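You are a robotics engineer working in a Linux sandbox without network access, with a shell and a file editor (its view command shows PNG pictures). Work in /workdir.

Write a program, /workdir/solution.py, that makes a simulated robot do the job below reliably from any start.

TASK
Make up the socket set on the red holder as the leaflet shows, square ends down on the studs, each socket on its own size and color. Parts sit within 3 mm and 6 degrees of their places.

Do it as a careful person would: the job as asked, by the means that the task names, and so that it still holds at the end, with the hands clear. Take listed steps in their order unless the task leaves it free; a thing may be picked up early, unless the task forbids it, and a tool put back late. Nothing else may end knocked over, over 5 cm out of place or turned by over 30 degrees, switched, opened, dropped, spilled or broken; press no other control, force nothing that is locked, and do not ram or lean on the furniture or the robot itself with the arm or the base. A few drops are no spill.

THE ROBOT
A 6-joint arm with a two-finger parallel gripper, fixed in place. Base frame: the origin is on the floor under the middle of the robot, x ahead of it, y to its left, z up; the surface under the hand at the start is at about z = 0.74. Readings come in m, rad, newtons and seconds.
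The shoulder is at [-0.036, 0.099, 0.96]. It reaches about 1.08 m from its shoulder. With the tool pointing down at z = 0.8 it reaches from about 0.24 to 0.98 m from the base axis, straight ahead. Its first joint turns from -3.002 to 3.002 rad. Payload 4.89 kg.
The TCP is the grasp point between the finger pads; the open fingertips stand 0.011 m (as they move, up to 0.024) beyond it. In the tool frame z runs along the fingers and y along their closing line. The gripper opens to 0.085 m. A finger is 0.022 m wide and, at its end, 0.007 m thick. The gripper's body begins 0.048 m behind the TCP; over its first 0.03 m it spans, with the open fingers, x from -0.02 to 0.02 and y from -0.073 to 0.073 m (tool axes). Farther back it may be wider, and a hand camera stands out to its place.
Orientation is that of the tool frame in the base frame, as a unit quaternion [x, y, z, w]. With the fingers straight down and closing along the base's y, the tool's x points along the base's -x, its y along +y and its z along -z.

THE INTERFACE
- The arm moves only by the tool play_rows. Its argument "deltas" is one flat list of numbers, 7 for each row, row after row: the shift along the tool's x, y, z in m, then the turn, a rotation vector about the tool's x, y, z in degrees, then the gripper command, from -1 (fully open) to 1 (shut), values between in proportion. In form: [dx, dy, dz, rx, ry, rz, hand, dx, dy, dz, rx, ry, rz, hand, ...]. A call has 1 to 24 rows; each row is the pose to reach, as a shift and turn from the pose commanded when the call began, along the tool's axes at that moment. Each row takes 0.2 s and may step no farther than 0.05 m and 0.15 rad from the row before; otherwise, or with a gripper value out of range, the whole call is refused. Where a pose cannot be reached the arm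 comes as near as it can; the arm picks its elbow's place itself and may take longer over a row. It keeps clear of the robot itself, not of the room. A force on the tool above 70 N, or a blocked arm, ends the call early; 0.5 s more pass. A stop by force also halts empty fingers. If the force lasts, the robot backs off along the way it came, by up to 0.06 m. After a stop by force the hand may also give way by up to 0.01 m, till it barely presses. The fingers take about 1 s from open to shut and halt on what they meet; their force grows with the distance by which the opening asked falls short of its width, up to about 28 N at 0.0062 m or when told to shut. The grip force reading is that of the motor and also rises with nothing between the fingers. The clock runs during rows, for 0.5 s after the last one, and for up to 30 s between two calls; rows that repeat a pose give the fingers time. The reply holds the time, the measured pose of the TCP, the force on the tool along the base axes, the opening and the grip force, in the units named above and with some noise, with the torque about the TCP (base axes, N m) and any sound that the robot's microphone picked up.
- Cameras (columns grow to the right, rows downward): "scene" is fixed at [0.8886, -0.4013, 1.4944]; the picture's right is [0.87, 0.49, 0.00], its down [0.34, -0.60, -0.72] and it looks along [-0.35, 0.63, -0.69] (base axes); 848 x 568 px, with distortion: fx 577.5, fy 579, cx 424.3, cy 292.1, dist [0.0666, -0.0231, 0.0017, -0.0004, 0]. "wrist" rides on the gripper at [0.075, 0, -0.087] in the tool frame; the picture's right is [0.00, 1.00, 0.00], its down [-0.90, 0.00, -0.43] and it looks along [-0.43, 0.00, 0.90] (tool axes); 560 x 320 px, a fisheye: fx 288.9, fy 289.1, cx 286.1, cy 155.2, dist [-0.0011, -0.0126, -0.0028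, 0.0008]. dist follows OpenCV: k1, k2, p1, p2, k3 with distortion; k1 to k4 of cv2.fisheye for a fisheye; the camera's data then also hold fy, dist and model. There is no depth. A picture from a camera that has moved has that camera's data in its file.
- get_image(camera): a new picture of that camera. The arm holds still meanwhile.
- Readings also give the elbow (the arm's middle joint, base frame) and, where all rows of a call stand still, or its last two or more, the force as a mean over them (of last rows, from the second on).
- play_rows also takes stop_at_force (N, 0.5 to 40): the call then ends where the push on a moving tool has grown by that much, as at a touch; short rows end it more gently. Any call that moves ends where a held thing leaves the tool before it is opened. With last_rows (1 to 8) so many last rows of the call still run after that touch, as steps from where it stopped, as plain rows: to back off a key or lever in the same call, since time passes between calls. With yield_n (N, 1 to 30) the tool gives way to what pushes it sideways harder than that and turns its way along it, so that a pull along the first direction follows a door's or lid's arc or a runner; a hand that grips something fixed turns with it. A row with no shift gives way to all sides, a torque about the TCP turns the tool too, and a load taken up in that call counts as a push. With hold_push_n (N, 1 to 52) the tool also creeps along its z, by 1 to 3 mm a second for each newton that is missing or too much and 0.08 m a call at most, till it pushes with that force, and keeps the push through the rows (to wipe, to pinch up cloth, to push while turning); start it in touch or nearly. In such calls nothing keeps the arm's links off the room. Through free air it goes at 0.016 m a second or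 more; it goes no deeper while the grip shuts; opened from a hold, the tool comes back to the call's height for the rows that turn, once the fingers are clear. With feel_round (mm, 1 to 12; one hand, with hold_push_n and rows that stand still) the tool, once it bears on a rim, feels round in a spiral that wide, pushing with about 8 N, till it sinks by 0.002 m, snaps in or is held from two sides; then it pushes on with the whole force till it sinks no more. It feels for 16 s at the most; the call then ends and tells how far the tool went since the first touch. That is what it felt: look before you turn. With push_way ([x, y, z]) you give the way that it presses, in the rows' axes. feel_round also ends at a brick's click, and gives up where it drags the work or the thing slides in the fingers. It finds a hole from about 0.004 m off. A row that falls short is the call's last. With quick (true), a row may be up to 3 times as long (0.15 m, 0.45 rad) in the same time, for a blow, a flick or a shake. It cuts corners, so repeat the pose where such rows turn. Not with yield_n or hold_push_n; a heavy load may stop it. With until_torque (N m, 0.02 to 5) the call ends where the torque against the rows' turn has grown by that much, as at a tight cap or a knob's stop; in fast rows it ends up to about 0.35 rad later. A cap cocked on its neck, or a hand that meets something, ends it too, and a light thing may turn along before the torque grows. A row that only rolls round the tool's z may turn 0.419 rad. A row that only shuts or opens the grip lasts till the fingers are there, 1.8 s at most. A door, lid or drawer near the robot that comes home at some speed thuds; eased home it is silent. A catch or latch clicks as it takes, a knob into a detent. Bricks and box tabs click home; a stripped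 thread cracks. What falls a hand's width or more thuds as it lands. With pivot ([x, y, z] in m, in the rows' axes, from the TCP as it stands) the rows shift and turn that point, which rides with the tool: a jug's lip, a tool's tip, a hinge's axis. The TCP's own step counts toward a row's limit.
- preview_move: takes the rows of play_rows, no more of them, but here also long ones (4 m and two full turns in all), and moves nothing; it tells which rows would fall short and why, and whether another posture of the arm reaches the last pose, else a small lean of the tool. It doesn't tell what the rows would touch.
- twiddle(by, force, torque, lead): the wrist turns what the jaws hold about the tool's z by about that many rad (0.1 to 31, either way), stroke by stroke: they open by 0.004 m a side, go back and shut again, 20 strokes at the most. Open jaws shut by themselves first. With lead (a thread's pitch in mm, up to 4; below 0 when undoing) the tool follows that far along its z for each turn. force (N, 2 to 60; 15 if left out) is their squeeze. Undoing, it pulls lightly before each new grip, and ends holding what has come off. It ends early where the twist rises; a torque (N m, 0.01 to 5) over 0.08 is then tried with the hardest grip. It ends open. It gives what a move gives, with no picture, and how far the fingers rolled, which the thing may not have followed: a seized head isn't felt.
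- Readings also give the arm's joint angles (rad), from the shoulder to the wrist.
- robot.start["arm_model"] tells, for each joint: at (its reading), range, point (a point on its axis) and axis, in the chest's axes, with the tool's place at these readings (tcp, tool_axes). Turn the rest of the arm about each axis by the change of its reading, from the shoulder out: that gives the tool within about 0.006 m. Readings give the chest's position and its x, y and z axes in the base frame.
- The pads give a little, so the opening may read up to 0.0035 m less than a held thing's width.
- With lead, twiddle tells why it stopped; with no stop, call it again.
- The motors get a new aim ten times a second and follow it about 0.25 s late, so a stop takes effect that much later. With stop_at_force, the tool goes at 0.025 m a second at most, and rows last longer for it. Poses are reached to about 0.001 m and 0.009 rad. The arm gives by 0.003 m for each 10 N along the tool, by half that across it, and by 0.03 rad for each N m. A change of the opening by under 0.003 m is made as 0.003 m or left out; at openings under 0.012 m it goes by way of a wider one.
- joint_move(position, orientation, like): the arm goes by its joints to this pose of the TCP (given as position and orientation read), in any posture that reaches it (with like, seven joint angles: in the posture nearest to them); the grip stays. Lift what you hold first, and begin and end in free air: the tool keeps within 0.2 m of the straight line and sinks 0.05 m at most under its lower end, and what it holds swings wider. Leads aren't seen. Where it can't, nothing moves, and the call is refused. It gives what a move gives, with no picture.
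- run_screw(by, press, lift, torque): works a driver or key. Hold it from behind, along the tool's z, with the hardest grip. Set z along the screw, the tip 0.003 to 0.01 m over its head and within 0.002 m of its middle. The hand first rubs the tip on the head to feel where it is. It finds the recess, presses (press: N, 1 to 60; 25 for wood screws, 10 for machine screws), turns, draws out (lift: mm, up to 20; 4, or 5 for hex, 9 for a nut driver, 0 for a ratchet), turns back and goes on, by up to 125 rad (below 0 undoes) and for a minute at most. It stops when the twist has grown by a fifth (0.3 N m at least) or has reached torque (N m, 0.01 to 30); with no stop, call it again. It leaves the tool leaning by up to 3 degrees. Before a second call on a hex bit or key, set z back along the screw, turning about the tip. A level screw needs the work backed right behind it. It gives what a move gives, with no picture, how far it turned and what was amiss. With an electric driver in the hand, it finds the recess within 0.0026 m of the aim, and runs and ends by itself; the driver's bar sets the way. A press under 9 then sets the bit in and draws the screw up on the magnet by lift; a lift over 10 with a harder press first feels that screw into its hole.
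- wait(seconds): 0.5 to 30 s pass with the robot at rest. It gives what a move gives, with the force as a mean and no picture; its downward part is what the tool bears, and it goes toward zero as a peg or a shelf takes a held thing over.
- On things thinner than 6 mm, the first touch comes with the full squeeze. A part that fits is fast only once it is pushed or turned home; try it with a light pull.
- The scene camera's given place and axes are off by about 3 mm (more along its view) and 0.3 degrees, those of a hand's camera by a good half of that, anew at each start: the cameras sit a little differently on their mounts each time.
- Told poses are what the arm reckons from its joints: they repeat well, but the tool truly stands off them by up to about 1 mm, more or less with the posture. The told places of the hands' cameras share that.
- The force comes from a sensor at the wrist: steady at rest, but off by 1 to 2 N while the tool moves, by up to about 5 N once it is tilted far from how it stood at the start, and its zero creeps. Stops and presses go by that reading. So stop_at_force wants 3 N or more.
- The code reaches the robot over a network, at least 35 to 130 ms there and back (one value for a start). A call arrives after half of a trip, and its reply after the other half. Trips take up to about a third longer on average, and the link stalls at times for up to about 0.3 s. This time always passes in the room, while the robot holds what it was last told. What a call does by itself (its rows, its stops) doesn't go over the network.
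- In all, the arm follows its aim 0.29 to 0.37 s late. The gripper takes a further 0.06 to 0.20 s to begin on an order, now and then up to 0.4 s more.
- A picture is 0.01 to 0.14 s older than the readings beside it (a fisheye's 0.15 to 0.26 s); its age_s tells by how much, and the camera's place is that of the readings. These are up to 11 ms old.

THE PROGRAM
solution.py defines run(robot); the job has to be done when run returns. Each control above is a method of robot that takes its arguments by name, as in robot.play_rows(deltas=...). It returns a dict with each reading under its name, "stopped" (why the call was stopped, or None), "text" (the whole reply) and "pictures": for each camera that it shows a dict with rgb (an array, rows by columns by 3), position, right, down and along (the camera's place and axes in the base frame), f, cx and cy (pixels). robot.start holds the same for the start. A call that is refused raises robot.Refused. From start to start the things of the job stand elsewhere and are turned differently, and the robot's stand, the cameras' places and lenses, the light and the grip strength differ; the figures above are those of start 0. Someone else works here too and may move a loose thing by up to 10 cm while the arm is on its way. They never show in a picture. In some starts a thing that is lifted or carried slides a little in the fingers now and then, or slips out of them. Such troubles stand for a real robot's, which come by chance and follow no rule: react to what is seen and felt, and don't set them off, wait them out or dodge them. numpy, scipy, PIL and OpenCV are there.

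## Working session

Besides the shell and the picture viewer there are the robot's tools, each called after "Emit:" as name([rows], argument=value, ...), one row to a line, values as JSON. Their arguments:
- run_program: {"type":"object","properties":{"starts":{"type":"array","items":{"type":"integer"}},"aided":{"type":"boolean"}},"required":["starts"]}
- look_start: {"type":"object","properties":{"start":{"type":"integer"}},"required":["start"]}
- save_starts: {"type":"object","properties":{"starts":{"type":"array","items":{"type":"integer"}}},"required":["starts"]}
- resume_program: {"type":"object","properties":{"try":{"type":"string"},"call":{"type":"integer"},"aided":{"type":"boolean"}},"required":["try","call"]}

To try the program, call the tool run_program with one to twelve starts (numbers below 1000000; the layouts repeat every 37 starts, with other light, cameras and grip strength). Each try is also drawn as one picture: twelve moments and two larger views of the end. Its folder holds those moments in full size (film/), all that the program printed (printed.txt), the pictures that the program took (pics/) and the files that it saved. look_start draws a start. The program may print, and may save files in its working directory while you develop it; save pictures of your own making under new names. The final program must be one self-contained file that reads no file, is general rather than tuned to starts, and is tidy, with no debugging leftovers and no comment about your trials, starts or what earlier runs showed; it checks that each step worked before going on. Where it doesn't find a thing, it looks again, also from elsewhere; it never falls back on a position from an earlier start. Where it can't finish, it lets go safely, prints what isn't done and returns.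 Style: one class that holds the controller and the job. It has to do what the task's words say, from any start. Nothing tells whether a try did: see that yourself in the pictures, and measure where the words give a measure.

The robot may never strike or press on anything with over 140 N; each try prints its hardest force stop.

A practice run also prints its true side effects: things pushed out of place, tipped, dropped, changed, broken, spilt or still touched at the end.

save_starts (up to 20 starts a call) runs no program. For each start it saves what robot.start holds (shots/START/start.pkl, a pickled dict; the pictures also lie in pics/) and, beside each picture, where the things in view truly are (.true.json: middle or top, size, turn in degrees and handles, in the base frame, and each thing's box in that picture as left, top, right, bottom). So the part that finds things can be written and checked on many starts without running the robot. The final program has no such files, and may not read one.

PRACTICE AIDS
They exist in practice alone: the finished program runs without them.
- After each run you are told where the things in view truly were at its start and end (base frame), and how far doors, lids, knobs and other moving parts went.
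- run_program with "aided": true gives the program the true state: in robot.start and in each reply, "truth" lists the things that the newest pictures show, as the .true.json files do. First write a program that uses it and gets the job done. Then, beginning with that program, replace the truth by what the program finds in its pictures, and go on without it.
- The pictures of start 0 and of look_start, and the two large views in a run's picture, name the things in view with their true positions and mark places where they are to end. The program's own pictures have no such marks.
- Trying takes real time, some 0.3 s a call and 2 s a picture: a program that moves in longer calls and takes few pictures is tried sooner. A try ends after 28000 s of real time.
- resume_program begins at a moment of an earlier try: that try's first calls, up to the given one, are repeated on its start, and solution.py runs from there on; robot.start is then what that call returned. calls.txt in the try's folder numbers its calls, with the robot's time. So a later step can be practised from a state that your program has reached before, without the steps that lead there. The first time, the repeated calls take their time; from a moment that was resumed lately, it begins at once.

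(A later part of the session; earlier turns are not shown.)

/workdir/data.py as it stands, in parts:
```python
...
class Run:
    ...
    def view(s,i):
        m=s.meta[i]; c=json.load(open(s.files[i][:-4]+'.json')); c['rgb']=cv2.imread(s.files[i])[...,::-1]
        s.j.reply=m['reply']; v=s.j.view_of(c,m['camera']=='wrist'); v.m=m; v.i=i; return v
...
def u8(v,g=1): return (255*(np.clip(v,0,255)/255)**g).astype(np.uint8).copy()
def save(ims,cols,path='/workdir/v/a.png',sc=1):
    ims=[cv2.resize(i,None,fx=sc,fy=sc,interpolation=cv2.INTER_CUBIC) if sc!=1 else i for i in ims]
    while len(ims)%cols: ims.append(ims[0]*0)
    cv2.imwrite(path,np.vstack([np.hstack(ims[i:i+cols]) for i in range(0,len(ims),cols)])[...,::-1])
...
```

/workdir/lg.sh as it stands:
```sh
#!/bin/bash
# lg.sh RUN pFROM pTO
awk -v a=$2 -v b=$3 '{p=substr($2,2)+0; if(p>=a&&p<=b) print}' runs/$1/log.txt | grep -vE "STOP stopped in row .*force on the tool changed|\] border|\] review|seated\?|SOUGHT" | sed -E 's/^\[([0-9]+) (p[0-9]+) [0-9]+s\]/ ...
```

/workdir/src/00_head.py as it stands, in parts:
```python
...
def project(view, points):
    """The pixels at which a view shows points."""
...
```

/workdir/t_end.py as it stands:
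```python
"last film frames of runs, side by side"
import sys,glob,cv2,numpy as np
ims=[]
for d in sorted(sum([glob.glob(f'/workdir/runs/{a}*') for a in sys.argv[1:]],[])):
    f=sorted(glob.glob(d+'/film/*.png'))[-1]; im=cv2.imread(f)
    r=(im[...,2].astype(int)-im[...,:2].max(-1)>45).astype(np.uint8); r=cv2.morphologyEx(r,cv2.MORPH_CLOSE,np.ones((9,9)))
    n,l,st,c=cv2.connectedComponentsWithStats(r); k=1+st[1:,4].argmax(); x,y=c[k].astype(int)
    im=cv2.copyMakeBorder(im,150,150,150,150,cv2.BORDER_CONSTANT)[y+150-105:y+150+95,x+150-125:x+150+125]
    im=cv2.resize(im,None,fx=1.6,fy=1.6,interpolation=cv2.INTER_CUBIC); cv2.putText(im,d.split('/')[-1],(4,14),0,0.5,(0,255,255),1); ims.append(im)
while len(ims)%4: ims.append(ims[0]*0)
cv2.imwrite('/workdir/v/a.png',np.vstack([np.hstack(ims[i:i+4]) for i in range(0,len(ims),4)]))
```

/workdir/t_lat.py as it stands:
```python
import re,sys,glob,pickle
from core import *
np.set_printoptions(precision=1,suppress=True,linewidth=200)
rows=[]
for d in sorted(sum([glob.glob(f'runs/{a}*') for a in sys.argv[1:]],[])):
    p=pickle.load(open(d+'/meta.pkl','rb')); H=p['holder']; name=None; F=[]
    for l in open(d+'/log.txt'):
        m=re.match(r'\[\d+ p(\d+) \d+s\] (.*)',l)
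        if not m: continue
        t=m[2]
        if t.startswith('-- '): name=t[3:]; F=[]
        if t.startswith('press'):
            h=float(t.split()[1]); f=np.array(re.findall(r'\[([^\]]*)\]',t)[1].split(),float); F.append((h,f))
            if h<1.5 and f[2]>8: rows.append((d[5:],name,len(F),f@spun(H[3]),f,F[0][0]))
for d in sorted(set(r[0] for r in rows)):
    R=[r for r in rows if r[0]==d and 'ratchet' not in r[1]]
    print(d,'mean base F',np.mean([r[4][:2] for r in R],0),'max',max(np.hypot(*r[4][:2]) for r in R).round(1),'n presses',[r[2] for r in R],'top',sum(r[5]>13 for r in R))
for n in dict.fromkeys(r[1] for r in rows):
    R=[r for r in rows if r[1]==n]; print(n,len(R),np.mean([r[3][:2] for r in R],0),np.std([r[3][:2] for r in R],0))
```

Emit:
run_program(starts=[47,48,50,51,52,53,54,56,57,58], aided=true)

```text
start 47: the program ran to its end; ended at 1490 s after 543 calls; force stops 0; side effects: none; picture: runs/027_start47/film.png
truly, at the start (base frame, m): socket holder middle [0.644, 0.32, 0.759], turned -47.0 degrees; red banded socket middle [0.71, 0.492, 0.759], turned 52.0 degrees; red banded deep socket middle [0.999, 0.083, 0.779], turned 50.0 degrees; orange banded socket middle [0.87, 0.168, 0.759], turned 163.0 degrees; orange banded deep socket middle [0.843, 0.056, 0.779], turned -153.0 degrees; yellow banded socket middle [0.447, 0.554, 0.759], turned -123.0 degrees; yellow banded deep socket middle [0.692, 0.035, 0.779], turned 170.0 degrees; green banded socket middle [0.305, 0.454, 0.759], turned 36.0 degrees; green banded deep socket middle [0.475, 0.482, 0.779], turned 123.0 degrees; blue banded socket middle [0.604, 0.047, 0.759], turned -96.0 degrees; blue banded deep socket middle [0.504, 0.524, 0.779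], turned -21.0 degrees; purple banded socket middle [0.958, -0.033, 0.759], turned 19.0 degrees; purple banded deep socket middle [0.363, 0.337, 0.779], turned 12.0 degrees; white banded socket middle [0.756, 0.059, 0.759], turned 40.0 degrees; white banded deep socket middle [0.3, 0.387, 0.779], turned -54.0 degrees; square drive adapter middle [0.365, 0.52, 0.759], turned 25.0 degrees
truly, at the end (base frame, m): socket holder middle [0.644, 0.32, 0.759], turned -47.0 degrees; red banded socket middle [0.535, 0.426, 0.771], turned 45.0 degrees; red banded deep socket middle [0.588, 0.475, 0.791], turned 45.0 degrees; orange banded socket middle [0.561, 0.398, 0.771], turned 135.0 degrees; orange banded deep socket middle [0.614, 0.447, 0.791], turned -135.0 degrees; yellow banded socket middle [0.587, 0.369, 0.771], turned -136.0 degrees; yellow banded deep socket middle [0.64, 0.418, 0.791], turned -135.0 degrees; green banded socket middle [0.615, 0.339, 0.771], turned 45.0 degrees; green banded deep socket middle [0.668, 0.388, 0.791], turned 45.0 degrees; blue banded socket middle [0.644, 0.307, 0.771], turned -45.0 degrees; blue banded deep socket middle [0.697, 0.356, 0.791], turned 45.0 degrees; purple banded socket middle [0.676, 0.273, 0.771], turned 45.0 degrees; purple banded deep socket middle [0.729, 0.322, 0.791], turned -45.0 degrees; white banded socket middle [0.71, 0.237, 0.771], turned -45.0 degrees; white banded deep socket middle [0.763, 0.285, 0.791], turned -45.0 degrees; square drive adapter middle [0.745, 0.198, 0.771], turned -45.0 degrees
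The socket set is made up.
calls 543 pics 106 sim 1490 real 1785
[414 p70 1059s] TROUBLE the ratchet slipped out of the fingers

start 48: the program ran to its end; ended at 1186 s after 448 calls; force stops 0; side effects: none; picture: runs/027_start48/film.png
truly, at the start (base frame, m): socket holder middle [0.687, 0.338, 0.759], turned -45.0 degrees; red banded socket middle [0.438, 0.653, 0.759], turned 23.0 degrees; red banded deep socket middle [0.741, 0.073, 0.779], turned 128.0 degrees; orange banded socket middle [0.802, 0.084, 0.759], turned 168.0 degrees; orange banded deep socket middle [0.771, -0.001, 0.779], turned -116.0 degrees; yellow banded socket middle [0.259, 0.458, 0.759], turned 154.0 degrees; yellow banded deep socket middle [0.553, 0.169, 0.779], turned 30.0 degrees; green banded socket middle [0.409, 0.508, 0.759], turned -127.0 degrees; green banded deep socket middle [0.422, 0.448, 0.779], turned -147.0 degrees; blue banded socket middle [0.774, 0.457, 0.759], turned -67.0 degrees; blue banded deep socket middle [0.58, 0.573, 0.779], turned 21.0 degrees; purple banded socket middle [0.96, 0.009, 0.759], turned 156.0 degrees; purple banded deep socket middle [0.473, 0.606, 0.779], turned -77.0 degrees; white banded socket middle [0.946, 0.145, 0.759], turned 65.0 degrees; white banded deep socket middle [0.324, 0.505, 0.779], turned -67.0 degrees; square drive adapter middle [0.4, 0.696, 0.759], turned -75.0 degrees
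truly, at the end (base frame, m): socket holder middle [0.688, 0.339, 0.759], turned -45.0 degrees; red banded socket middle [0.574, 0.44, 0.771], turned 48.0 degrees; red banded deep socket middle [0.625, 0.491, 0.791], turned 138.0 degrees; orange banded socket middle [0.601, 0.414, 0.771], turned -132.0 degrees; orange banded deep socket middle [0.652, 0.465, 0.791], turned -42.0 degrees; yellow banded socket middle [0.629, 0.386, 0.771], turned 48.0 degrees; yellow banded deep socket middle [0.68, 0.437, 0.791], turned 48.0 degrees; green banded socket middle [0.658, 0.357, 0.771], turned -132.0 degrees; green banded deep socket middle [0.709, 0.408, 0.791], turned -132.0 degrees; blue banded socket middle [0.688, 0.326, 0.771], turned -42.0 degrees; blue banded deep socket middle [0.739, 0.377, 0.791], turned 48.0 degrees; purple banded socket middle [0.721, 0.294, 0.771], turned 138.0 degrees; purple banded deep socket middle [0.772, 0.345, 0.791], turned -42.0 degrees; white banded socket middle [0.757, 0.258, 0.771], turned 138.0 degrees; white banded deep socket middle [0.807, 0.309, 0.791], turned -132.0 degrees; square drive adapter middle [0.794, 0.221, 0.771], turned -132.0 degrees
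The socket set is made up.
calls 448 pics 85 sim 1186 real 1440
[403 p70 1042s] TROUBLE the ratchet slipped out of the fingers

start 50: the program ran to its end; ended at 2033 s after 760 calls; force stops 0; side effects: none; picture: runs/027_start50/film.png
truly, at the start (base frame, m): socket holder middle [0.663, 0.272, 0.759], turned -44.0 degrees; red banded socket middle [0.458, 0.415, 0.759], turned 66.0 degrees; red banded deep socket middle [0.822, 0.056, 0.779], turned 109.0 degrees; orange banded socket middle [0.864, -0.1, 0.759], turned 176.0 degrees; orange banded deep socket middle [0.756, -0.085, 0.779], turned 103.0 degrees; yellow banded socket middle [0.442, 0.281, 0.759], turned -76.0 degrees; yellow banded deep socket middle [0.708, -0.039, 0.779], turned 52.0 degrees; green banded socket middle [0.376, 0.298, 0.759], turned -132.0 degrees; green banded deep socket middle [0.569, 0.498, 0.779], turned -98.0 degrees; blue banded socket middle [0.902, 0.064, 0.759], turned 92.0 degrees; blue banded deep socket middle [0.563, 0.613, 0.779], turned 15.0 degrees; purple banded socket middle [1.071, 0.141, 0.759], turned 19.0 degrees; purple banded deep socket middle [0.466, 0.581, 0.779], turned 65.0 degrees; white banded socket middle [0.959, 0.117, 0.759], turned -173.0 degrees; white banded deep socket middle [0.407, 0.448, 0.779], turned 0.0 degrees; square drive adapter middle [0.407, 0.563, 0.759], turned -22.0 degrees
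truly, at the end (base frame, m): socket holder middle [0.663, 0.272, 0.759], turned -44.0 degrees; red banded socket middle [0.548, 0.372, 0.771], turned 49.0 degrees; red banded deep socket middle [0.598, 0.424, 0.791], turned 135.0 degrees; orange banded socket middle [0.576, 0.346, 0.771], turned 136.0 degrees; orange banded deep socket middle [0.626, 0.398, 0.791], turned 48.0 degrees; yellow banded socket middle [0.604, 0.319, 0.771], turned -41.0 degrees; yellow banded deep socket middle [0.654, 0.37, 0.791], turned 49.0 degrees; green banded socket middle [0.633, 0.29, 0.771], turned -131.0 degrees; green banded deep socket middle [0.683, 0.342, 0.791], turned -131.0 degrees; blue banded socket middle [0.664, 0.26, 0.771], turned 48.0 degrees; blue banded deep socket middle [0.714, 0.312, 0.791], turned -41.0 degrees; purple banded socket middle [0.697, 0.228, 0.771], turned -41.0 degrees; purple banded deep socket middle [0.747, 0.279, 0.791], turned 48.0 degrees; white banded socket middle [0.733, 0.193, 0.771], turned 139.0 degrees; white banded deep socket middle [0.783, 0.244, 0.791], turned 49.0 degrees; square drive adapter middle [0.771, 0.156, 0.771], turned -131.0 degrees
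The socket set is made up.
calls 760 pics 211 sim 2033 real 2061
[194 p41 525s] TROUBLE the purple short socket is no longer where it was
[370 p70 973s] TROUBLE the adapter slipped out of the fingers
[437 p94 1162s] TROUBLE the adapter slipped out of the fingers
[540 p141 1444s] TROUBLE the adapter is no longer where it was
[715 p196 1894s] TROUBLE the ratchet slipped out of the fingers

start 51: the program ran to its end; ended at 1385 s after 522 calls; force stops 0; side effects: none; picture: runs/027_start51/film.png
truly, at the start (base frame, m): socket holder middle [0.565, 0.345, 0.759], turned -47.0 degrees; red banded socket middle [0.287, 0.514, 0.759], turned -103.0 degrees; red banded deep socket middle [0.598, -0.001, 0.779], turned 42.0 degrees; orange banded socket middle [0.684, -0.104, 0.759], turned 16.0 degrees; orange banded deep socket middle [0.957, 0.083, 0.779], turned -64.0 degrees; yellow banded socket middle [0.635, 0.651, 0.759], turned -130.0 degrees; yellow banded deep socket middle [0.655, -0.018, 0.779], turned -160.0 degrees; green banded socket middle [0.374, 0.525, 0.759], turned 40.0 degrees; green banded deep socket middle [0.547, 0.698, 0.779], turned 25.0 degrees; blue banded socket middle [0.797, 0.161, 0.759], turned 11.0 degrees; blue banded deep socket middle [0.313, 0.323, 0.779], turned -150.0 degrees; purple banded socket middle [0.612, 0.097, 0.759], turned -132.0 degrees; purple banded deep socket middle [0.186, 0.504, 0.779], turned 27.0 degrees; white banded socket middle [0.795, -0.038, 0.759], turned -179.0 degrees; white banded deep socket middle [0.271, 0.434, 0.779], turned -47.0 degrees; square drive adapter middle [0.43, 0.702, 0.759], turned -153.0 degrees
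truly, at the end (base frame, m): socket holder middle [0.565, 0.345, 0.759], turned -47.0 degrees; red banded socket middle [0.456, 0.452, 0.771], turned -135.0 degrees; red banded deep socket middle [0.509, 0.501, 0.791], turned 45.0 degrees; orange banded socket middle [0.482, 0.424, 0.771], turned -45.0 degrees; orange banded deep socket middle [0.535, 0.473, 0.791], turned 45.0 degrees; yellow banded socket middle [0.508, 0.395, 0.771], turned -135.0 degrees; yellow banded deep socket middle [0.561, 0.444, 0.791], turned -135.0 degrees; green banded socket middle [0.536, 0.365, 0.771], turned 45.0 degrees; green banded deep socket middle [0.589, 0.414, 0.791], turned 45.0 degrees; blue banded socket middle [0.565, 0.333, 0.771], turned 45.0 degrees; blue banded deep socket middle [0.618, 0.382, 0.791], turned 135.0 degrees; purple banded socket middle [0.597, 0.299, 0.771], turned -135.0 degrees; purple banded deep socket middle [0.65, 0.348, 0.791], turned -45.0 degrees; white banded socket middle [0.63, 0.262, 0.771], turned 135.0 degrees; white banded deep socket middle [0.683, 0.311, 0.791], turned -45.0 degrees; square drive adapter middle [0.666, 0.224, 0.771], turned -135.0 degrees
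The socket set is made up.
calls 522 pics 109 sim 1385 real 1577
[232 p46 621s] TROUBLE the blue short socket slipped out of the fingers
[395 p78 1051s] TROUBLE the adapter slipped out of the fingers
[477 p94 1248s] TROUBLE the ratchet slipped out of the fingers

start 52: the program ran to its end; ended at 1183 s after 472 calls; force stops 0; side effects: none; picture: runs/027_start52/film.png
truly, at the start (base frame, m): socket holder middle [0.694, 0.41, 0.759], turned -50.0 degrees; red banded socket middle [0.394, 0.421, 0.759], turned -178.0 degrees; red banded deep socket middle [0.857, 0.065, 0.779], turned 62.0 degrees; orange banded socket middle [0.724, 0.128, 0.759], turned 22.0 degrees; orange banded deep socket middle [0.653, 0.145, 0.779], turned 85.0 degrees; yellow banded socket middle [0.475, 0.321, 0.759], turned -150.0 degrees; yellow banded deep socket middle [1.006, 0.213, 0.779], turned -9.0 degrees; green banded socket middle [0.475, 0.655, 0.759], turned -155.0 degrees; green banded deep socket middle [0.434, 0.46, 0.779], turned -83.0 degrees; blue banded socket middle [0.828, 0.132, 0.759], turned -172.0 degrees; blue banded deep socket middle [0.35, 0.587, 0.779], turned -118.0 degrees; purple banded socket middle [1.085, 0.227, 0.759], turned -170.0 degrees; purple banded deep socket middle [0.643, 0.695, 0.779], turned 18.0 degrees; white banded socket middle [0.821, 0.507, 0.759], turned -66.0 degrees; white banded deep socket middle [0.42, 0.572, 0.779], turned -118.0 degrees; square drive adapter middle [0.45, 0.521, 0.759], turned -19.0 degrees
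truly, at the end (base frame, m): socket holder middle [0.694, 0.41, 0.759], turned -50.0 degrees; red banded socket middle [0.59, 0.521, 0.771], turned 133.0 degrees; red banded deep socket middle [0.645, 0.568, 0.791], turned 43.0 degrees; orange banded socket middle [0.614, 0.492, 0.771], turned 43.0 degrees; orange banded deep socket middle [0.669, 0.539, 0.791], turned 133.0 degrees; yellow banded socket middle [0.64, 0.462, 0.771], turned 133.0 degrees; yellow banded deep socket middle [0.695, 0.509, 0.791], turned 133.0 degrees; green banded socket middle [0.666, 0.431, 0.771], turned 133.0 degrees; green banded deep socket middle [0.721, 0.477, 0.791], turned -138.0 degrees; blue banded socket middle [0.694, 0.398, 0.771], turned 132.0 degrees; blue banded deep socket middle [0.749, 0.444, 0.791], turned -137.0 degrees; purple banded socket middle [0.724, 0.363, 0.771], turned -137.0 degrees; purple banded deep socket middle [0.779, 0.409, 0.791], turned 43.0 degrees; white banded socket middle [0.756, 0.324, 0.771], turned -47.0 degrees; white banded deep socket middle [0.811, 0.371, 0.791], turned -47.0 degrees; square drive adapter middle [0.79, 0.284, 0.771], turned -47.0 degrees
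The socket set is made up.
calls 472 pics 95 sim 1183 real 1409
[248 p46 630s] TROUBLE the blue short socket slipped out of the fingers
[427 p80 1042s] TROUBLE the ratchet slipped out of the fingers

start 53: the program ran to its end; ended at 1123 s after 434 calls; force stops 0; side effects: none; picture: runs/027_start53/film.png
truly, at the start (base frame, m): socket holder middle [0.621, 0.259, 0.759], turned -50.0 degrees; red banded socket middle [0.462, 0.56, 0.759], turned 21.0 degrees; red banded deep socket middle [0.899, -0.027, 0.779], turned 95.0 degrees; orange banded socket middle [0.825, -0.065, 0.759], turned 4.0 degrees; orange banded deep socket middle [0.866, -0.106, 0.779], turned -98.0 degrees; yellow banded socket middle [0.349, 0.351, 0.759], turned -90.0 degrees; yellow banded deep socket middle [0.769, -0.004, 0.779], turned 163.0 degrees; green banded socket middle [0.42, 0.597, 0.759], turned 34.0 degrees; green banded deep socket middle [0.524, 0.67, 0.779], turned 173.0 degrees; blue banded socket middle [0.804, 0.288, 0.759], turned -135.0 degrees; blue banded deep socket middle [0.219, 0.416, 0.779], turned 47.0 degrees; purple banded socket middle [0.833, 0.113, 0.759], turned 136.0 degrees; purple banded deep socket middle [0.399, 0.462, 0.779], turned 56.0 degrees; white banded socket middle [0.722, -0.06, 0.759], turned 105.0 degrees; white banded deep socket middle [0.267, 0.573, 0.779], turned 57.0 degrees; square drive adapter middle [0.355, 0.229, 0.759], turned -119.0 degrees
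truly, at the end (base frame, m): socket holder middle [0.621, 0.259, 0.759], turned -50.0 degrees; red banded socket middle [0.518, 0.37, 0.771], turned -47.0 degrees; red banded deep socket middle [0.573, 0.417, 0.791], turned 132.0 degrees; orange banded socket middle [0.542, 0.341, 0.771], turned -47.0 degrees; orange banded deep socket middle [0.597, 0.388, 0.791], turned -138.0 degrees; yellow banded socket middle [0.567, 0.311, 0.771], turned -47.0 degrees; yellow banded deep socket middle [0.623, 0.357, 0.791], turned -137.0 degrees; green banded socket middle [0.593, 0.28, 0.771], turned 43.0 degrees; green banded deep socket middle [0.649, 0.326, 0.791], turned -138.0 degrees; blue banded socket middle [0.621, 0.247, 0.771], turned -137.0 degrees; blue banded deep socket middle [0.676, 0.293, 0.791], turned 43.0 degrees; purple banded socket middle [0.651, 0.211, 0.771], turned 43.0 degrees; purple banded deep socket middle [0.706, 0.257, 0.791], turned 133.0 degrees; white banded socket middle [0.683, 0.173, 0.771], turned 132.0 degrees; white banded deep socket middle [0.738, 0.219, 0.791], turned 43.0 degrees; square drive adapter middle [0.716, 0.132, 0.771], turned -47.0 degrees
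The socket set is made up.
calls 434 pics 85 sim 1123 real 1341
[389 p70 981s] TROUBLE the ratchet slipped out of the fingers

start 54: the program ran to its end; ended at 1092 s after 427 calls; force stops 0; side effects: none; picture: runs/027_start54/film.png
truly, at the start (base frame, m): socket holder middle [0.683, 0.196, 0.759], turned -43.0 degrees; red banded socket middle [0.42, 0.339, 0.759], turned 32.0 degrees; red banded deep socket middle [0.952, -0.04, 0.779], turned -104.0 degrees; orange banded socket middle [0.982, -0.157, 0.759], turned 16.0 degrees; orange banded deep socket middle [0.9, -0.14, 0.779], turned 141.0 degrees; yellow banded socket middle [0.752, 0.344, 0.759], turned 2.0 degrees; yellow banded deep socket middle [1.029, 0.091, 0.779], turned 91.0 degrees; green banded socket middle [0.575, 0.426, 0.759], turned -14.0 degrees; green banded deep socket middle [0.462, 0.428, 0.779], turned -109.0 degrees; blue banded socket middle [1.015, -0.202, 0.759], turned -145.0 degrees; blue banded deep socket middle [0.437, 0.169, 0.779], turned -97.0 degrees; purple banded socket middle [0.816, -0.173, 0.759], turned 100.0 degrees; purple banded deep socket middle [0.61, 0.501, 0.779], turned -24.0 degrees; white banded socket middle [0.799, 0.291, 0.759], turned -70.0 degrees; white banded deep socket middle [0.37, 0.251, 0.779], turned -143.0 degrees; square drive adapter middle [0.54, 0.035, 0.759], turned 176.0 degrees
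truly, at the end (base frame, m): socket holder middle [0.683, 0.196, 0.759], turned -43.0 degrees; red banded socket middle [0.565, 0.293, 0.771], turned 50.0 degrees; red banded deep socket middle [0.614, 0.346, 0.791], turned -130.0 degrees; orange banded socket middle [0.593, 0.268, 0.771], turned 50.0 degrees; orange banded deep socket middle [0.642, 0.321, 0.791], turned 140.0 degrees; yellow banded socket middle [0.622, 0.241, 0.771], turned 50.0 degrees; yellow banded deep socket middle [0.671, 0.294, 0.791], turned -130.0 degrees; green banded socket middle [0.652, 0.213, 0.771], turned 50.0 degrees; green banded deep socket middle [0.701, 0.267, 0.791], turned -40.0 degrees; blue banded socket middle [0.684, 0.184, 0.771], turned -130.0 degrees; blue banded deep socket middle [0.733, 0.237, 0.791], turned -130.0 degrees; purple banded socket middle [0.718, 0.153, 0.771], turned 140.0 degrees; purple banded deep socket middle [0.767, 0.206, 0.791], turned 50.0 degrees; white banded socket middle [0.755, 0.119, 0.771], turned -130.0 degrees; white banded deep socket middle [0.804, 0.172, 0.791], turned -130.0 degrees; square drive adapter middle [0.794, 0.084, 0.771], turned 140.0 degrees
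The socket set is made up.
calls 427 pics 85 sim 1092 real 1314
[382 p70 954s] TROUBLE the ratchet slipped out of the fingers

start 56: the program ran to its end; ended at 1503 s after 551 calls; force stops 0; side effects: none; picture: runs/027_start56/film.png
truly, at the start (base frame, m): socket holder middle [0.489, 0.559, 0.759], turned -42.0 degrees; red banded socket middle [0.274, 0.765, 0.759], turned 98.0 degrees; red banded deep socket middle [0.799, 0.283, 0.779], turned 118.0 degrees; orange banded socket middle [0.543, 0.288, 0.759], turned -135.0 degrees; orange banded deep socket middle [0.746, 0.399, 0.779], turned 103.0 degrees; yellow banded socket middle [0.211, 0.611, 0.759], turned -139.0 degrees; yellow banded deep socket middle [0.487, 0.316, 0.779], turned 168.0 degrees; green banded socket middle [0.235, 0.798, 0.759], turned -127.0 degrees; green banded deep socket middle [0.176, 0.858, 0.779], turned -173.0 degrees; blue banded socket middle [0.664, 0.352, 0.759], turned -118.0 degrees; blue banded deep socket middle [0.214, 0.739, 0.779], turned -2.0 degrees; purple banded socket middle [0.657, 0.594, 0.759], turned -119.0 degrees; purple banded deep socket middle [0.103, 0.617, 0.779], turned 72.0 degrees; white banded socket middle [0.585, 0.172, 0.759], turned 66.0 degrees; white banded deep socket middle [0.33, 0.857, 0.779], turned 152.0 degrees; square drive adapter middle [0.244, 0.654, 0.759], turned -78.0 degrees
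truly, at the end (base frame, m): socket holder middle [0.488, 0.559, 0.759], turned -42.0 degrees; red banded socket middle [0.371, 0.656, 0.771], turned 50.0 degrees; red banded deep socket middle [0.419, 0.709, 0.791], turned 140.0 degrees; orange banded socket middle [0.399, 0.63, 0.771], turned -130.0 degrees; orange banded deep socket middle [0.447, 0.684, 0.791], turned 140.0 degrees; yellow banded socket middle [0.428, 0.604, 0.771], turned 140.0 degrees; yellow banded deep socket middle [0.476, 0.657, 0.791], turned -130.0 degrees; green banded socket middle [0.458, 0.576, 0.771], turned -130.0 degrees; green banded deep socket middle [0.507, 0.63, 0.791], turned -130.0 degrees; blue banded socket middle [0.49, 0.547, 0.771], turned -130.0 degrees; blue banded deep socket middle [0.538, 0.6, 0.791], turned -40.0 degrees; purple banded socket middle [0.524, 0.516, 0.771], turned -130.0 degrees; purple banded deep socket middle [0.573, 0.569, 0.791], turned 50.0 degrees; white banded socket middle [0.561, 0.482, 0.771], turned 140.0 degrees; white banded deep socket middle [0.61, 0.535, 0.791], turned 140.0 degrees; square drive adapter middle [0.6, 0.447, 0.771], turned -130.0 degrees
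The socket set is made up.
calls 551 pics 134 sim 1503 real 1751
[263 p77 753s] TROUBLE the fingers shut to 0.0 mm on the white short socket
[269 p79 763s] TROUBLE the white short socket is no longer where it was
[506 p119 1342s] TROUBLE the ratchet slipped out of the fingers

start 57: the program ran to its end; ended at 1276 s after 480 calls; force stops 0; side effects: none; picture: runs/027_start57/film.png
truly, at the start (base frame, m): socket holder middle [0.725, 0.244, 0.759], turned -45.0 degrees; red banded socket middle [0.382, 0.452, 0.759], turned 104.0 degrees; red banded deep socket middle [0.739, -0.036, 0.779], turned -5.0 degrees; orange banded socket middle [0.688, 0.014, 0.759], turned 136.0 degrees; orange banded deep socket middle [1.045, 0.164, 0.779], turned -109.0 degrees; yellow banded socket middle [0.748, 0.406, 0.759], turned -169.0 degrees; yellow banded deep socket middle [0.991, -0.1, 0.779], turned -136.0 degrees; green banded socket middle [0.618, 0.494, 0.759], turned -67.0 degrees; green banded deep socket middle [0.455, 0.512, 0.779], turned -116.0 degrees; blue banded socket middle [0.896, 0.112, 0.759], turned 137.0 degrees; blue banded deep socket middle [0.486, 0.453, 0.779], turned -110.0 degrees; purple banded socket middle [0.93, 0.039, 0.759], turned 3.0 degrees; purple banded deep socket middle [0.545, 0.523, 0.779], turned -158.0 degrees; white banded socket middle [0.82, -0.008, 0.759], turned 130.0 degrees; white banded deep socket middle [0.605, 0.603, 0.779], turned 39.0 degrees; square drive adapter middle [0.511, 0.35, 0.759], turned -124.0 degrees
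truly, at the end (base frame, m): socket holder middle [0.725, 0.244, 0.759], turned -45.0 degrees; red banded socket middle [0.612, 0.346, 0.771], turned 138.0 degrees; red banded deep socket middle [0.663, 0.397, 0.791], turned -42.0 degrees; orange banded socket middle [0.638, 0.319, 0.771], turned -132.0 degrees; orange banded deep socket middle [0.689, 0.37, 0.791], turned -42.0 degrees; yellow banded socket middle [0.666, 0.292, 0.771], turned 138.0 degrees; yellow banded deep socket middle [0.717, 0.342, 0.791], turned -42.0 degrees; green banded socket middle [0.695, 0.263, 0.771], turned -42.0 degrees; green banded deep socket middle [0.746, 0.313, 0.791], turned -132.0 degrees; blue banded socket middle [0.726, 0.232, 0.771], turned 138.0 degrees; blue banded deep socket middle [0.777, 0.283, 0.791], turned -132.0 degrees; purple banded socket middle [0.758, 0.199, 0.771], turned -42.0 degrees; purple banded deep socket middle [0.809, 0.25, 0.791], turned 138.0 degrees; white banded socket middle [0.794, 0.164, 0.771], turned 47.0 degrees; white banded deep socket middle [0.845, 0.215, 0.791], turned 48.0 degrees; square drive adapter middle [0.831, 0.127, 0.771], turned -132.0 degrees
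The socket set is made up.
calls 480 pics 87 sim 1276 real 1496
[435 p72 1130s] TROUBLE the ratchet slipped out of the fingers

start 58: the program ran to its end; ended at 1434 s after 540 calls; force stops 0; side effects: none; picture: runs/027_start58/film.png
truly, at the start (base frame, m): socket holder middle [0.407, 0.528, 0.759], turned -49.0 degrees; red banded socket middle [0.231, 0.867, 0.759], turned -117.0 degrees; red banded deep socket middle [0.551, 0.314, 0.779], turned -88.0 degrees; orange banded socket middle [0.54, 0.18, 0.759], turned 56.0 degrees; orange banded deep socket middle [0.696, 0.315, 0.779], turned 31.0 degrees; yellow banded socket middle [0.087, 0.674, 0.759], turned 72.0 degrees; yellow banded deep socket middle [0.393, 0.32, 0.779], turned 2.0 degrees; green banded socket middle [0.134, 0.545, 0.759], turned -121.0 degrees; green banded deep socket middle [0.068, 0.724, 0.779], turned -66.0 degrees; blue banded socket middle [0.595, 0.152, 0.759], turned -157.0 degrees; blue banded deep socket middle [0.16, 0.629, 0.779], turned -18.0 degrees; purple banded socket middle [0.626, 0.395, 0.759], turned -113.0 degrees; purple banded deep socket middle [0.093, 0.603, 0.779], turned 170.0 degrees; white banded socket middle [0.586, 0.262, 0.759], turned 166.0 degrees; white banded deep socket middle [0.134, 0.707, 0.779], turned 111.0 degrees; square drive adapter middle [0.213, 0.823, 0.759], turned -144.0 degrees
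truly, at the end (base frame, m): socket holder middle [0.407, 0.528, 0.759], turned -49.0 degrees; red banded socket middle [0.301, 0.637, 0.771], turned -46.0 degrees; red banded deep socket middle [0.355, 0.684, 0.791], turned -46.0 degrees; orange banded socket middle [0.326, 0.608, 0.771], turned 134.0 degrees; orange banded deep socket middle [0.38, 0.656, 0.791], turned 44.0 degrees; yellow banded socket middle [0.352, 0.579, 0.771], turned 44.0 degrees; yellow banded deep socket middle [0.406, 0.627, 0.791], turned -46.0 degrees; green banded socket middle [0.379, 0.548, 0.771], turned -136.0 degrees; green banded deep socket middle [0.433, 0.596, 0.791], turned -136.0 degrees; blue banded socket middle [0.407, 0.516, 0.771], turned 134.0 degrees; blue banded deep socket middle [0.461, 0.564, 0.791], turned -46.0 degrees; purple banded socket middle [0.438, 0.481, 0.771], turned -136.0 degrees; purple banded deep socket middle [0.492, 0.529, 0.791], turned 134.0 degrees; white banded socket middle [0.471, 0.444, 0.771], turned 134.0 degrees; white banded deep socket middle [0.525, 0.491, 0.791], turned 44.0 degrees; square drive adapter middle [0.506, 0.404, 0.771], turned -136.0 degrees
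The socket set is made up.
calls 540 pics 105 sim 1434 real 1690
[74 p20 214s] TROUBLE the yellow deep socket slipped out of the fingers
[297 p59 769s] TROUBLE the green short socket slipped out of the fingers
[495 p90 1266s] TROUBLE the ratchet slipped out of the fingers
```

```bash
cd /workdir; python t_end.py 027; ./lg.sh 027_start56 38 84 130 | grep -v press | head -50; python t_lat.py 027 | head -10
```

```text
99 p49 candidate 0.6831 [0.235 0.799 0.759] [0. 0. 1.]
105 p51 checked 0.7058 [0.235 0.799 0.759] [0. 0. 1.]
105 p51 candidate 0.5726 [0.462 0.574 0.769] [-0.021 0.175 -0.984]
105 p51 checked 0.5848 [0.458 0.573 0.769] [0.039 0.058 -0.998]
105 p51 candidate 0.5466 [0.455 0.576 0.77] [-0.123 -0.091 -0.988]
105 p51 candidate 0.532 [0.505 0.625 0.772] [0. 0. -1.]
105 p51 checked 0.5974 [0.502 0.624 0.771] [0.121 0.282 -0.952]
105 p51 -- red deep socket
109 p53 inspect 0.8652 [-0.644 0.849 0.]
109 p53 true-mine [1. -1.1 -0.1] tilt 0 yaw 3
109 p53 pick [0.798 0.284 0.804] [55. -0. 0.] w 0.0224 room 0.04 gap 0.005
112 p53 grip red deep socket 0.022
116 p54 held true-mine [-0. -0.5 0.1] tilt 1
120 p54 caught? deep 5.1
124 p54 -- orange deep socket
128 p56 inspect 0.8539 [-0.482 0.31 0.]
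128 p56 true-mine [0.5 -0.5 -0.1] tilt 0 yaw -1
128 p56 pick [0.746 0.399 0.804] [-256. 0. 0.] w 0.0236 room 0.04 gap 0.005
131 p56 grip orange deep socket 0.0232
135 p57 held true-mine [0.6 -0.7 -0.4] tilt 0
139 p57 caught? deep 5.7
143 p57 -- yellow deep socket
147 p59 inspect 0.8383 [0.676 -0.284 0.]
147 p59 true-mine [0.9 -0.6 -0.1] tilt 0 yaw 2
147 p59 pick [0.486 0.317 0.804] [76. -0. 0.] w 0.0252 room 0.02422 gap 0.005
150 p59 grip yellow deep socket 0.0248
154 p60 held true-mine [0.1 -0.3 -0.7] tilt 0
158 p60 caught? deep 6.6
162 p60 -- green deep socket
166 p62 inspect 0.8704 [-0.895 -0.499 0.]
166 p62 true-mine [0.3 -1. -0.1] tilt 0 yaw 0
166 p62 pick [0.176 0.859 0.804] [-268. 0. 0.] w 0.0272 room 0.04 gap 0.005
169 p62 grip green deep socket 0.0268
174 p63 held true-mine [0.4 -0.9 -0.4] tilt 0
178 p63 caught? deep 4.6
182 p63 -- blue deep socket
186 p65 inspect 0.873 [0.245 -0.854 0.]
186 p65 true-mine [0.4 -0.5 -0.1] tilt 0 yaw 4
186 p65 pick [0.214 0.739 0.804] [-181. 0. 0.] w 0.0296 room 0.02033 gap 0.005
189 p65 grip blue deep socket 0.0292
193 p66 held true-mine [-0.2 -0.8 -0.6] tilt 0
197 p66 caught? deep 0.2
201 p66 caught? deep 7.6
205 p66 -- purple deep socket
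209 p68 inspect 0.8753 [-0.405 -2.486 0.]
209 p68 true-mine [0.2 0.1 -0.1] tilt 0 yaw 1
209 p68 pick [0.103 0.617 0.804] [-189. 0. 0.] w 0.0332 room 0.04 gap 0.005
212 p68 grip purple deep socket 0.0328
217 p69 held true-mine [0.8 -0.2 -0.3] tilt 0
221 p69 caught? deep 7.3
027_start47 mean base F [-0.7  0.6] max 5.9 n presses [5, 5, 5, 6, 5, 5, 5, 13, 5, 15, 10, 13, 21, 5] top 0
027_start48 mean base F [-3.1 -0.9] max 7.9 n presses [5, 5, 8, 5, 5, 5, 5, 10, 14, 5, 10, 13, 14, 5, 19, 5] top 0
027_start50 mean base F [-3.1  0.5] max 5.1 n presses [5, 5, 5, 5, 10, 10, 5, 10, 13, 10, 13, 5, 12] top 0
027_start51 mean base F [-3.3 -0.8] max 7.7 n presses [5, 5, 8, 5, 5, 5, 5, 8, 5, 10, 10, 10, 13, 20, 5] top 0
027_start52 mean base F [-0.9 -0.4] max 5.2 n presses [5, 5, 8, 9, 5, 10, 5, 5, 5, 5, 11] top 0
027_start53 mean base F [-1.  -0.2] max 4.4 n presses [5, 5, 5, 5, 5, 5, 5, 10, 11, 5, 5, 10, 5, 5, 13, 5] top 0
027_start54 mean base F [-2.3 -0.2] max 4.8 n presses [5, 6, 5, 5, 5, 13, 5, 5, 5, 13, 5, 8, 5] top 0
027_start56 mean base F [-2.2 -2.7] max 5.8 n presses [5, 5, 5, 5, 9, 5, 9, 13, 5, 5, 5, 10, 5, 18, 5] top 0
027_start57 mean base F [-3.2 -0.6] max 7.1 n presses [5, 8, 5, 5, 9, 5, 5, 10, 10, 10, 13, 5, 13, 13, 14, 5] top 0
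027_start58 mean base F [-2.3 -1.8] max 6.6 n presses [5, 5, 8, 5, 5, 5, 5, 5, 10, 13, 13, 13, 23, 5] top 0
```

View /workdir/v/a.png

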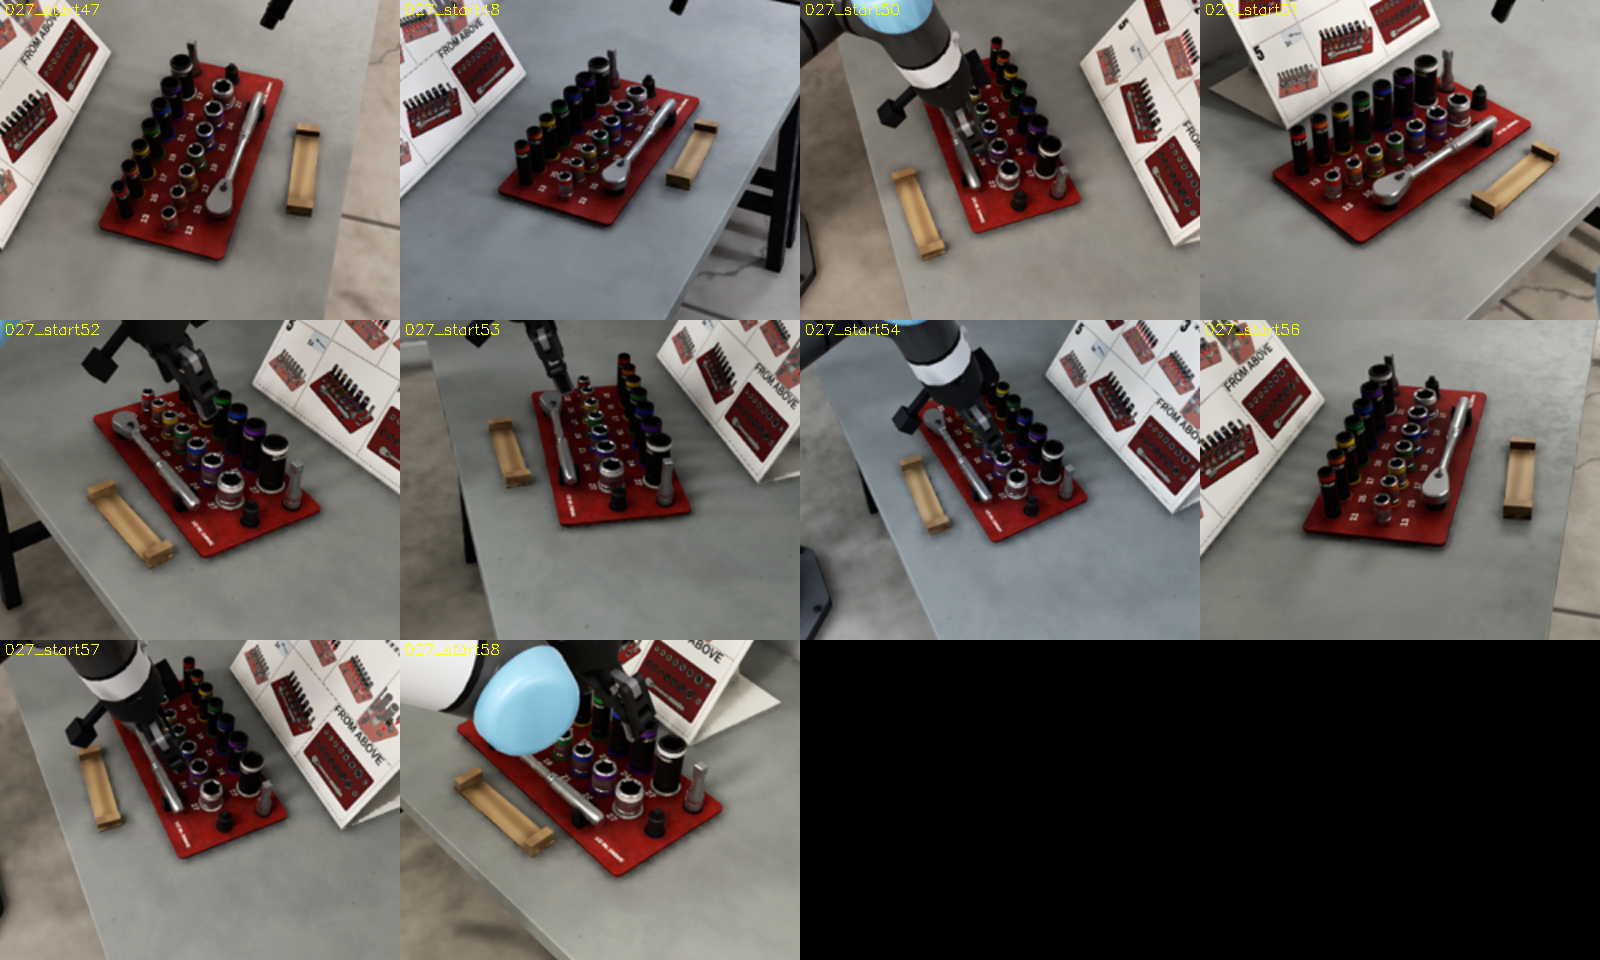

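```bash
cd /workdir; ./lg.sh 027_start56 0 37 110 | grep -v press | grep -E "green short|SEEK|checked|TROUBLE" | head; ./lg.sh 027_start56 75 90 110 | grep -vE "press|true-mine" | head -20; echo; ./lg.sh 027_start50 68 190 110 | grep -vE "press|candidate|true-mine" | head -50; echo;  ./lg.sh 027_start47 70 110 110 | grep -vE "candidate|true-mine|press" | head -30
```

```text
25 p12 survey green short socket (0.48 0.35)
25 p12 SEEK green short socket None
53 p26 checked 0.6041 [0.458 0.578 0.778] [0. 0. -1.]
57 p28 checked 0.5774 [0.504 0.63 0.779] [0. 0. -1.]
254 p75 -- white short socket
258 p77 inspect 0.7598 [0.685 -1.886 0.]
258 p77 pick [0.585 0.172 0.779] [-245. 0. 0.] w 0.0372 room 0.01945 gap 0.005
261 p77 grip white short socket 0
263 p77 TROUBLE the fingers shut to 0.0 mm on the white short socket
265 p77 -- white short socket
269 p79 inspect 0.2275 [2.26 1.508 0.]
269 p79 TROUBLE the white short socket is no longer where it was
271 p79 SEEK white short socket [0.585 0.172 0.759]
279 p83 candidate 0.7438 [0.648 0.132 0.759] [0. 0. 1.]
283 p85 checked 0.7722 [0.649 0.131 0.759] [0. 0. 1.]
283 p85 -- white short socket
287 p87 inspect 0.7775 [-0.523 0.478 0.]
287 p87 pick [0.648 0.132 0.779] [-9. 0. 0.] w 0.0372 room 0.01945 gap 0.005
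290 p87 grip white short socket 0.0367
298 p88 caught? short -0.1
306 p88 caught? short 12.6
310 p88 -- purple short socket
314 p90 inspect 0.7834 [-0.883 0.642 0.]
314 p90 pick [0.657 0.595 0.78] [-248. 0. 0.] w 0.0332 room 0.00489 gap 0.005

361 p68 -- adapter
365 p70 inspect 0.7855 [0.123 -0.126 0.]
365 p70 pick [0.407 0.562 0.772] [-235. 0. 0.] w 0.023 room 0.01088 gap 0.005
368 p70 grip adapter 0.0227
370 p70 STOP stopped in row 17: the held thing left the tool; the commanded pose is now the measured one (-0.1
370 p70 TROUBLE the adapter slipped out of the fingers
372 p70 SEEK adapter [0.514 0.339 0.806]
384 p76 checked 0.5185 [0.666 0.275 0.805] [-0.543 -0.762 -0.352]
414 p90 checked 0.7908 [0.389 0.609 0.752] [0.818 0.575 -0.001]
414 p90 -- adapter
418 p92 inspect 0.7777 [0.234 0.556 -0.039]
418 p92 pick [0.396 0.613 0.769] [31. -42. 0.] w 0.023 room 0.005934 gap 0.005
421 p92 grip adapter 0.0227
422 p92 PUT [0.443 0.524 0.767] [31. 48. 0.]
427 p92 -- adapter
431 p94 inspect 0.798 [1.05 -1.166 0.]
431 p94 pick [0.459 0.532 0.772] [-48. 0. 0.] w 0.023 room 0.01088 gap 0.005
434 p94 grip adapter 0.0227
437 p94 STOP stopped in row 6: the held thing left the tool; the commanded pose is now the measured one (0.2 0
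437 p94 TROUBLE the adapter slipped out of the fingers
439 p94 SEEK adapter [0.596 0.256 0.824]
451 p100 checked 0.6469 [0.551 0.312 0.764] [-0.697 -0.707 0.119]
455 p102 checked 0.4912 [0.693 0.225 0.799] [-0.803 -0.207 0.559]
485 p116 checked 0.4794 [1.116 -0.17 0.751] [-0.708 -0.706 -0.014]
489 p118 checked 0.4803 [1.141 -0.149 0.752] [0.513 0.858 -0.025]
536 p139 -- adapter
540 p141 inspect 0.5844 [0.226 1.682 2.318]
540 p141 TROUBLE the adapter is no longer where it was
542 p141 SEEK adapter [0.551 0.312 0.764]
554 p147 checked 0.6136 [0.559 0.321 0.763] [0.698 0.716 0.004]
629 p182 checked 0.4783 [1.199 -0.089 0.752] [0.583 0.812 -0.026]
629 p182 -- extension
633 p184 inspect 0.784 [-0.4 0.244 0.]
633 p184 pick [0.858 0.106 0.802] [31. -0. 0.] w 0.014 room 0.03948 gap 0.005
636 p184 grip extension 0.014
644 p185 caught? extension 6.4
648 p185 -- adapter
652 p187 inspect 0.636 [-2.363 4.769 4.255]
652 p187 pick [0.555 0.323 0.783] [44. -0. -0.] w 0.023 room 0.006462 gap 0.005
655 p187 grip adapter 0.0231
656 p187 PUT [0.436 0.446 0.768] [44. -0. -0.]
662 p187 -- adapter
666 p189 inspect 0.798 [-0.301 -3.219 -6.109]
666 p189 pick [0.444 0.45 0.769] [44. -42. 0.] w 0.023 room 0.005891 gap 0.005
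669 p189 grip adapter 0.0227
670 p189 PUT [0.426 0.436 0.767] [44. 48. 0.]
675 p189 -- adapter

408 p70 inspect 0.7551 [-2.045 0.42 0.]
408 p70 pick [0.477 0.225 0.786] [-40. 0. 0.] w 0.016 room 0.004009 gap 0.005
411 p70 grip ratchet 0.0161
412 p70 TEST DROP ratchet
414 p70 TROUBLE the ratchet slipped out of the fingers
416 p70 SEEK ratchet [0.567 0.263 0.808]
430 p77 checked 0.7478 [0.505 0.22 0.77] [-0. -0. 1.]
430 p77 -- ratchet
436 p80 inspect 0.7632 [-1.534 -0.844 0.]
436 p80 pick [0.488 0.233 0.786] [-221. -0. -0.] w 0.016 room 0.006833 gap 0.005
439 p80 grip ratchet 0.0161
446 p81 caught? ratchet 0.1413
458 p81 caught? ratchet 2.826
469 p85 SEEK ratchet [0.585 0.275 0.775]
483 p92 checked 0.797 [0.598 0.281 0.779] [-0.803 -0.56 -0.203]
483 p92 -- ratchet
489 p95 inspect 0.8095 [1.087 0.2 0.166]
489 p95 pick [0.586 0.297 0.793] [-234. -0. -9.] w 0.0141 room 0.006667 gap 0.005
492 p95 grip ratchet 0.0152
493 p95 PUT [0.485 0.229 0.783] [-219. 4. 30.]
498 p95 -- ratchet
504 p98 inspect 0.7617 [-6.071 -1.476 -5.26]
504 p98 pick [0.493 0.219 0.787] [-221. 12. 30.] w 0.0141 room 0.005534 gap 0.0025
507 p98 grip ratchet 0.0141
508 p98 PUT [0.486 0.206 0.787] [-219. 12. -30.]
513 p98 -- ratchet
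519 p101 inspect 0.6863 [-0.943 -1.405 -0.41]
519 p101 pick [0.483 0.228 0.782] [-220. 0. 30.] w 0.0141 room 0.001244 gap 0.005
522 p101 grip ratchet 0.0141
529 p102 caught? ratchet 2.885
```

```bash
cd /workdir; cat t_show.py | head -40; python - <<'E'
from data import *
r=Run('027_start50')
ims=[]
for i in (139,140,185,186,98,99):
    v=r.view(i); c=project(v,np.array([0.555,0.32,0.762])).astype(int)
    im=cv2.copyMakeBorder(u8(v.rgb,0.7),100,100,100,100,cv2.BORDER_CONSTANT)[c[1]+20:c[1]+180,c[0]:c[0]+200]; ims.append(im)
save(ims,3,sc=2.4)
for m in r.meta[139:141]:
    print([t for t in m['truth'] if 'adapter' in t['name']])
E
```

```text
from data import *
import sys
r=Run(sys.argv[1]); idx=[int(a) for a in sys.argv[2:]]
print([(i,r.meta[i]['stage']) for i in idx])
save([u8(r.view(i).rgb) for i in idx],2)
[{'name': 'square drive adapter', 'centre': [0.557, 0.321, 0.762], 'size': [0.023, 0.023, 0.038], 'yaw': 138.0, 'tilt': 89, 'foot_top_z': [0.746, 0.778]}]
[{'name': 'square drive adapter', 'centre': [0.557, 0.321, 0.762], 'size': [0.023, 0.023, 0.038], 'yaw': 138.0, 'tilt': 89, 'foot_top_z': [0.746, 0.778]}]
```

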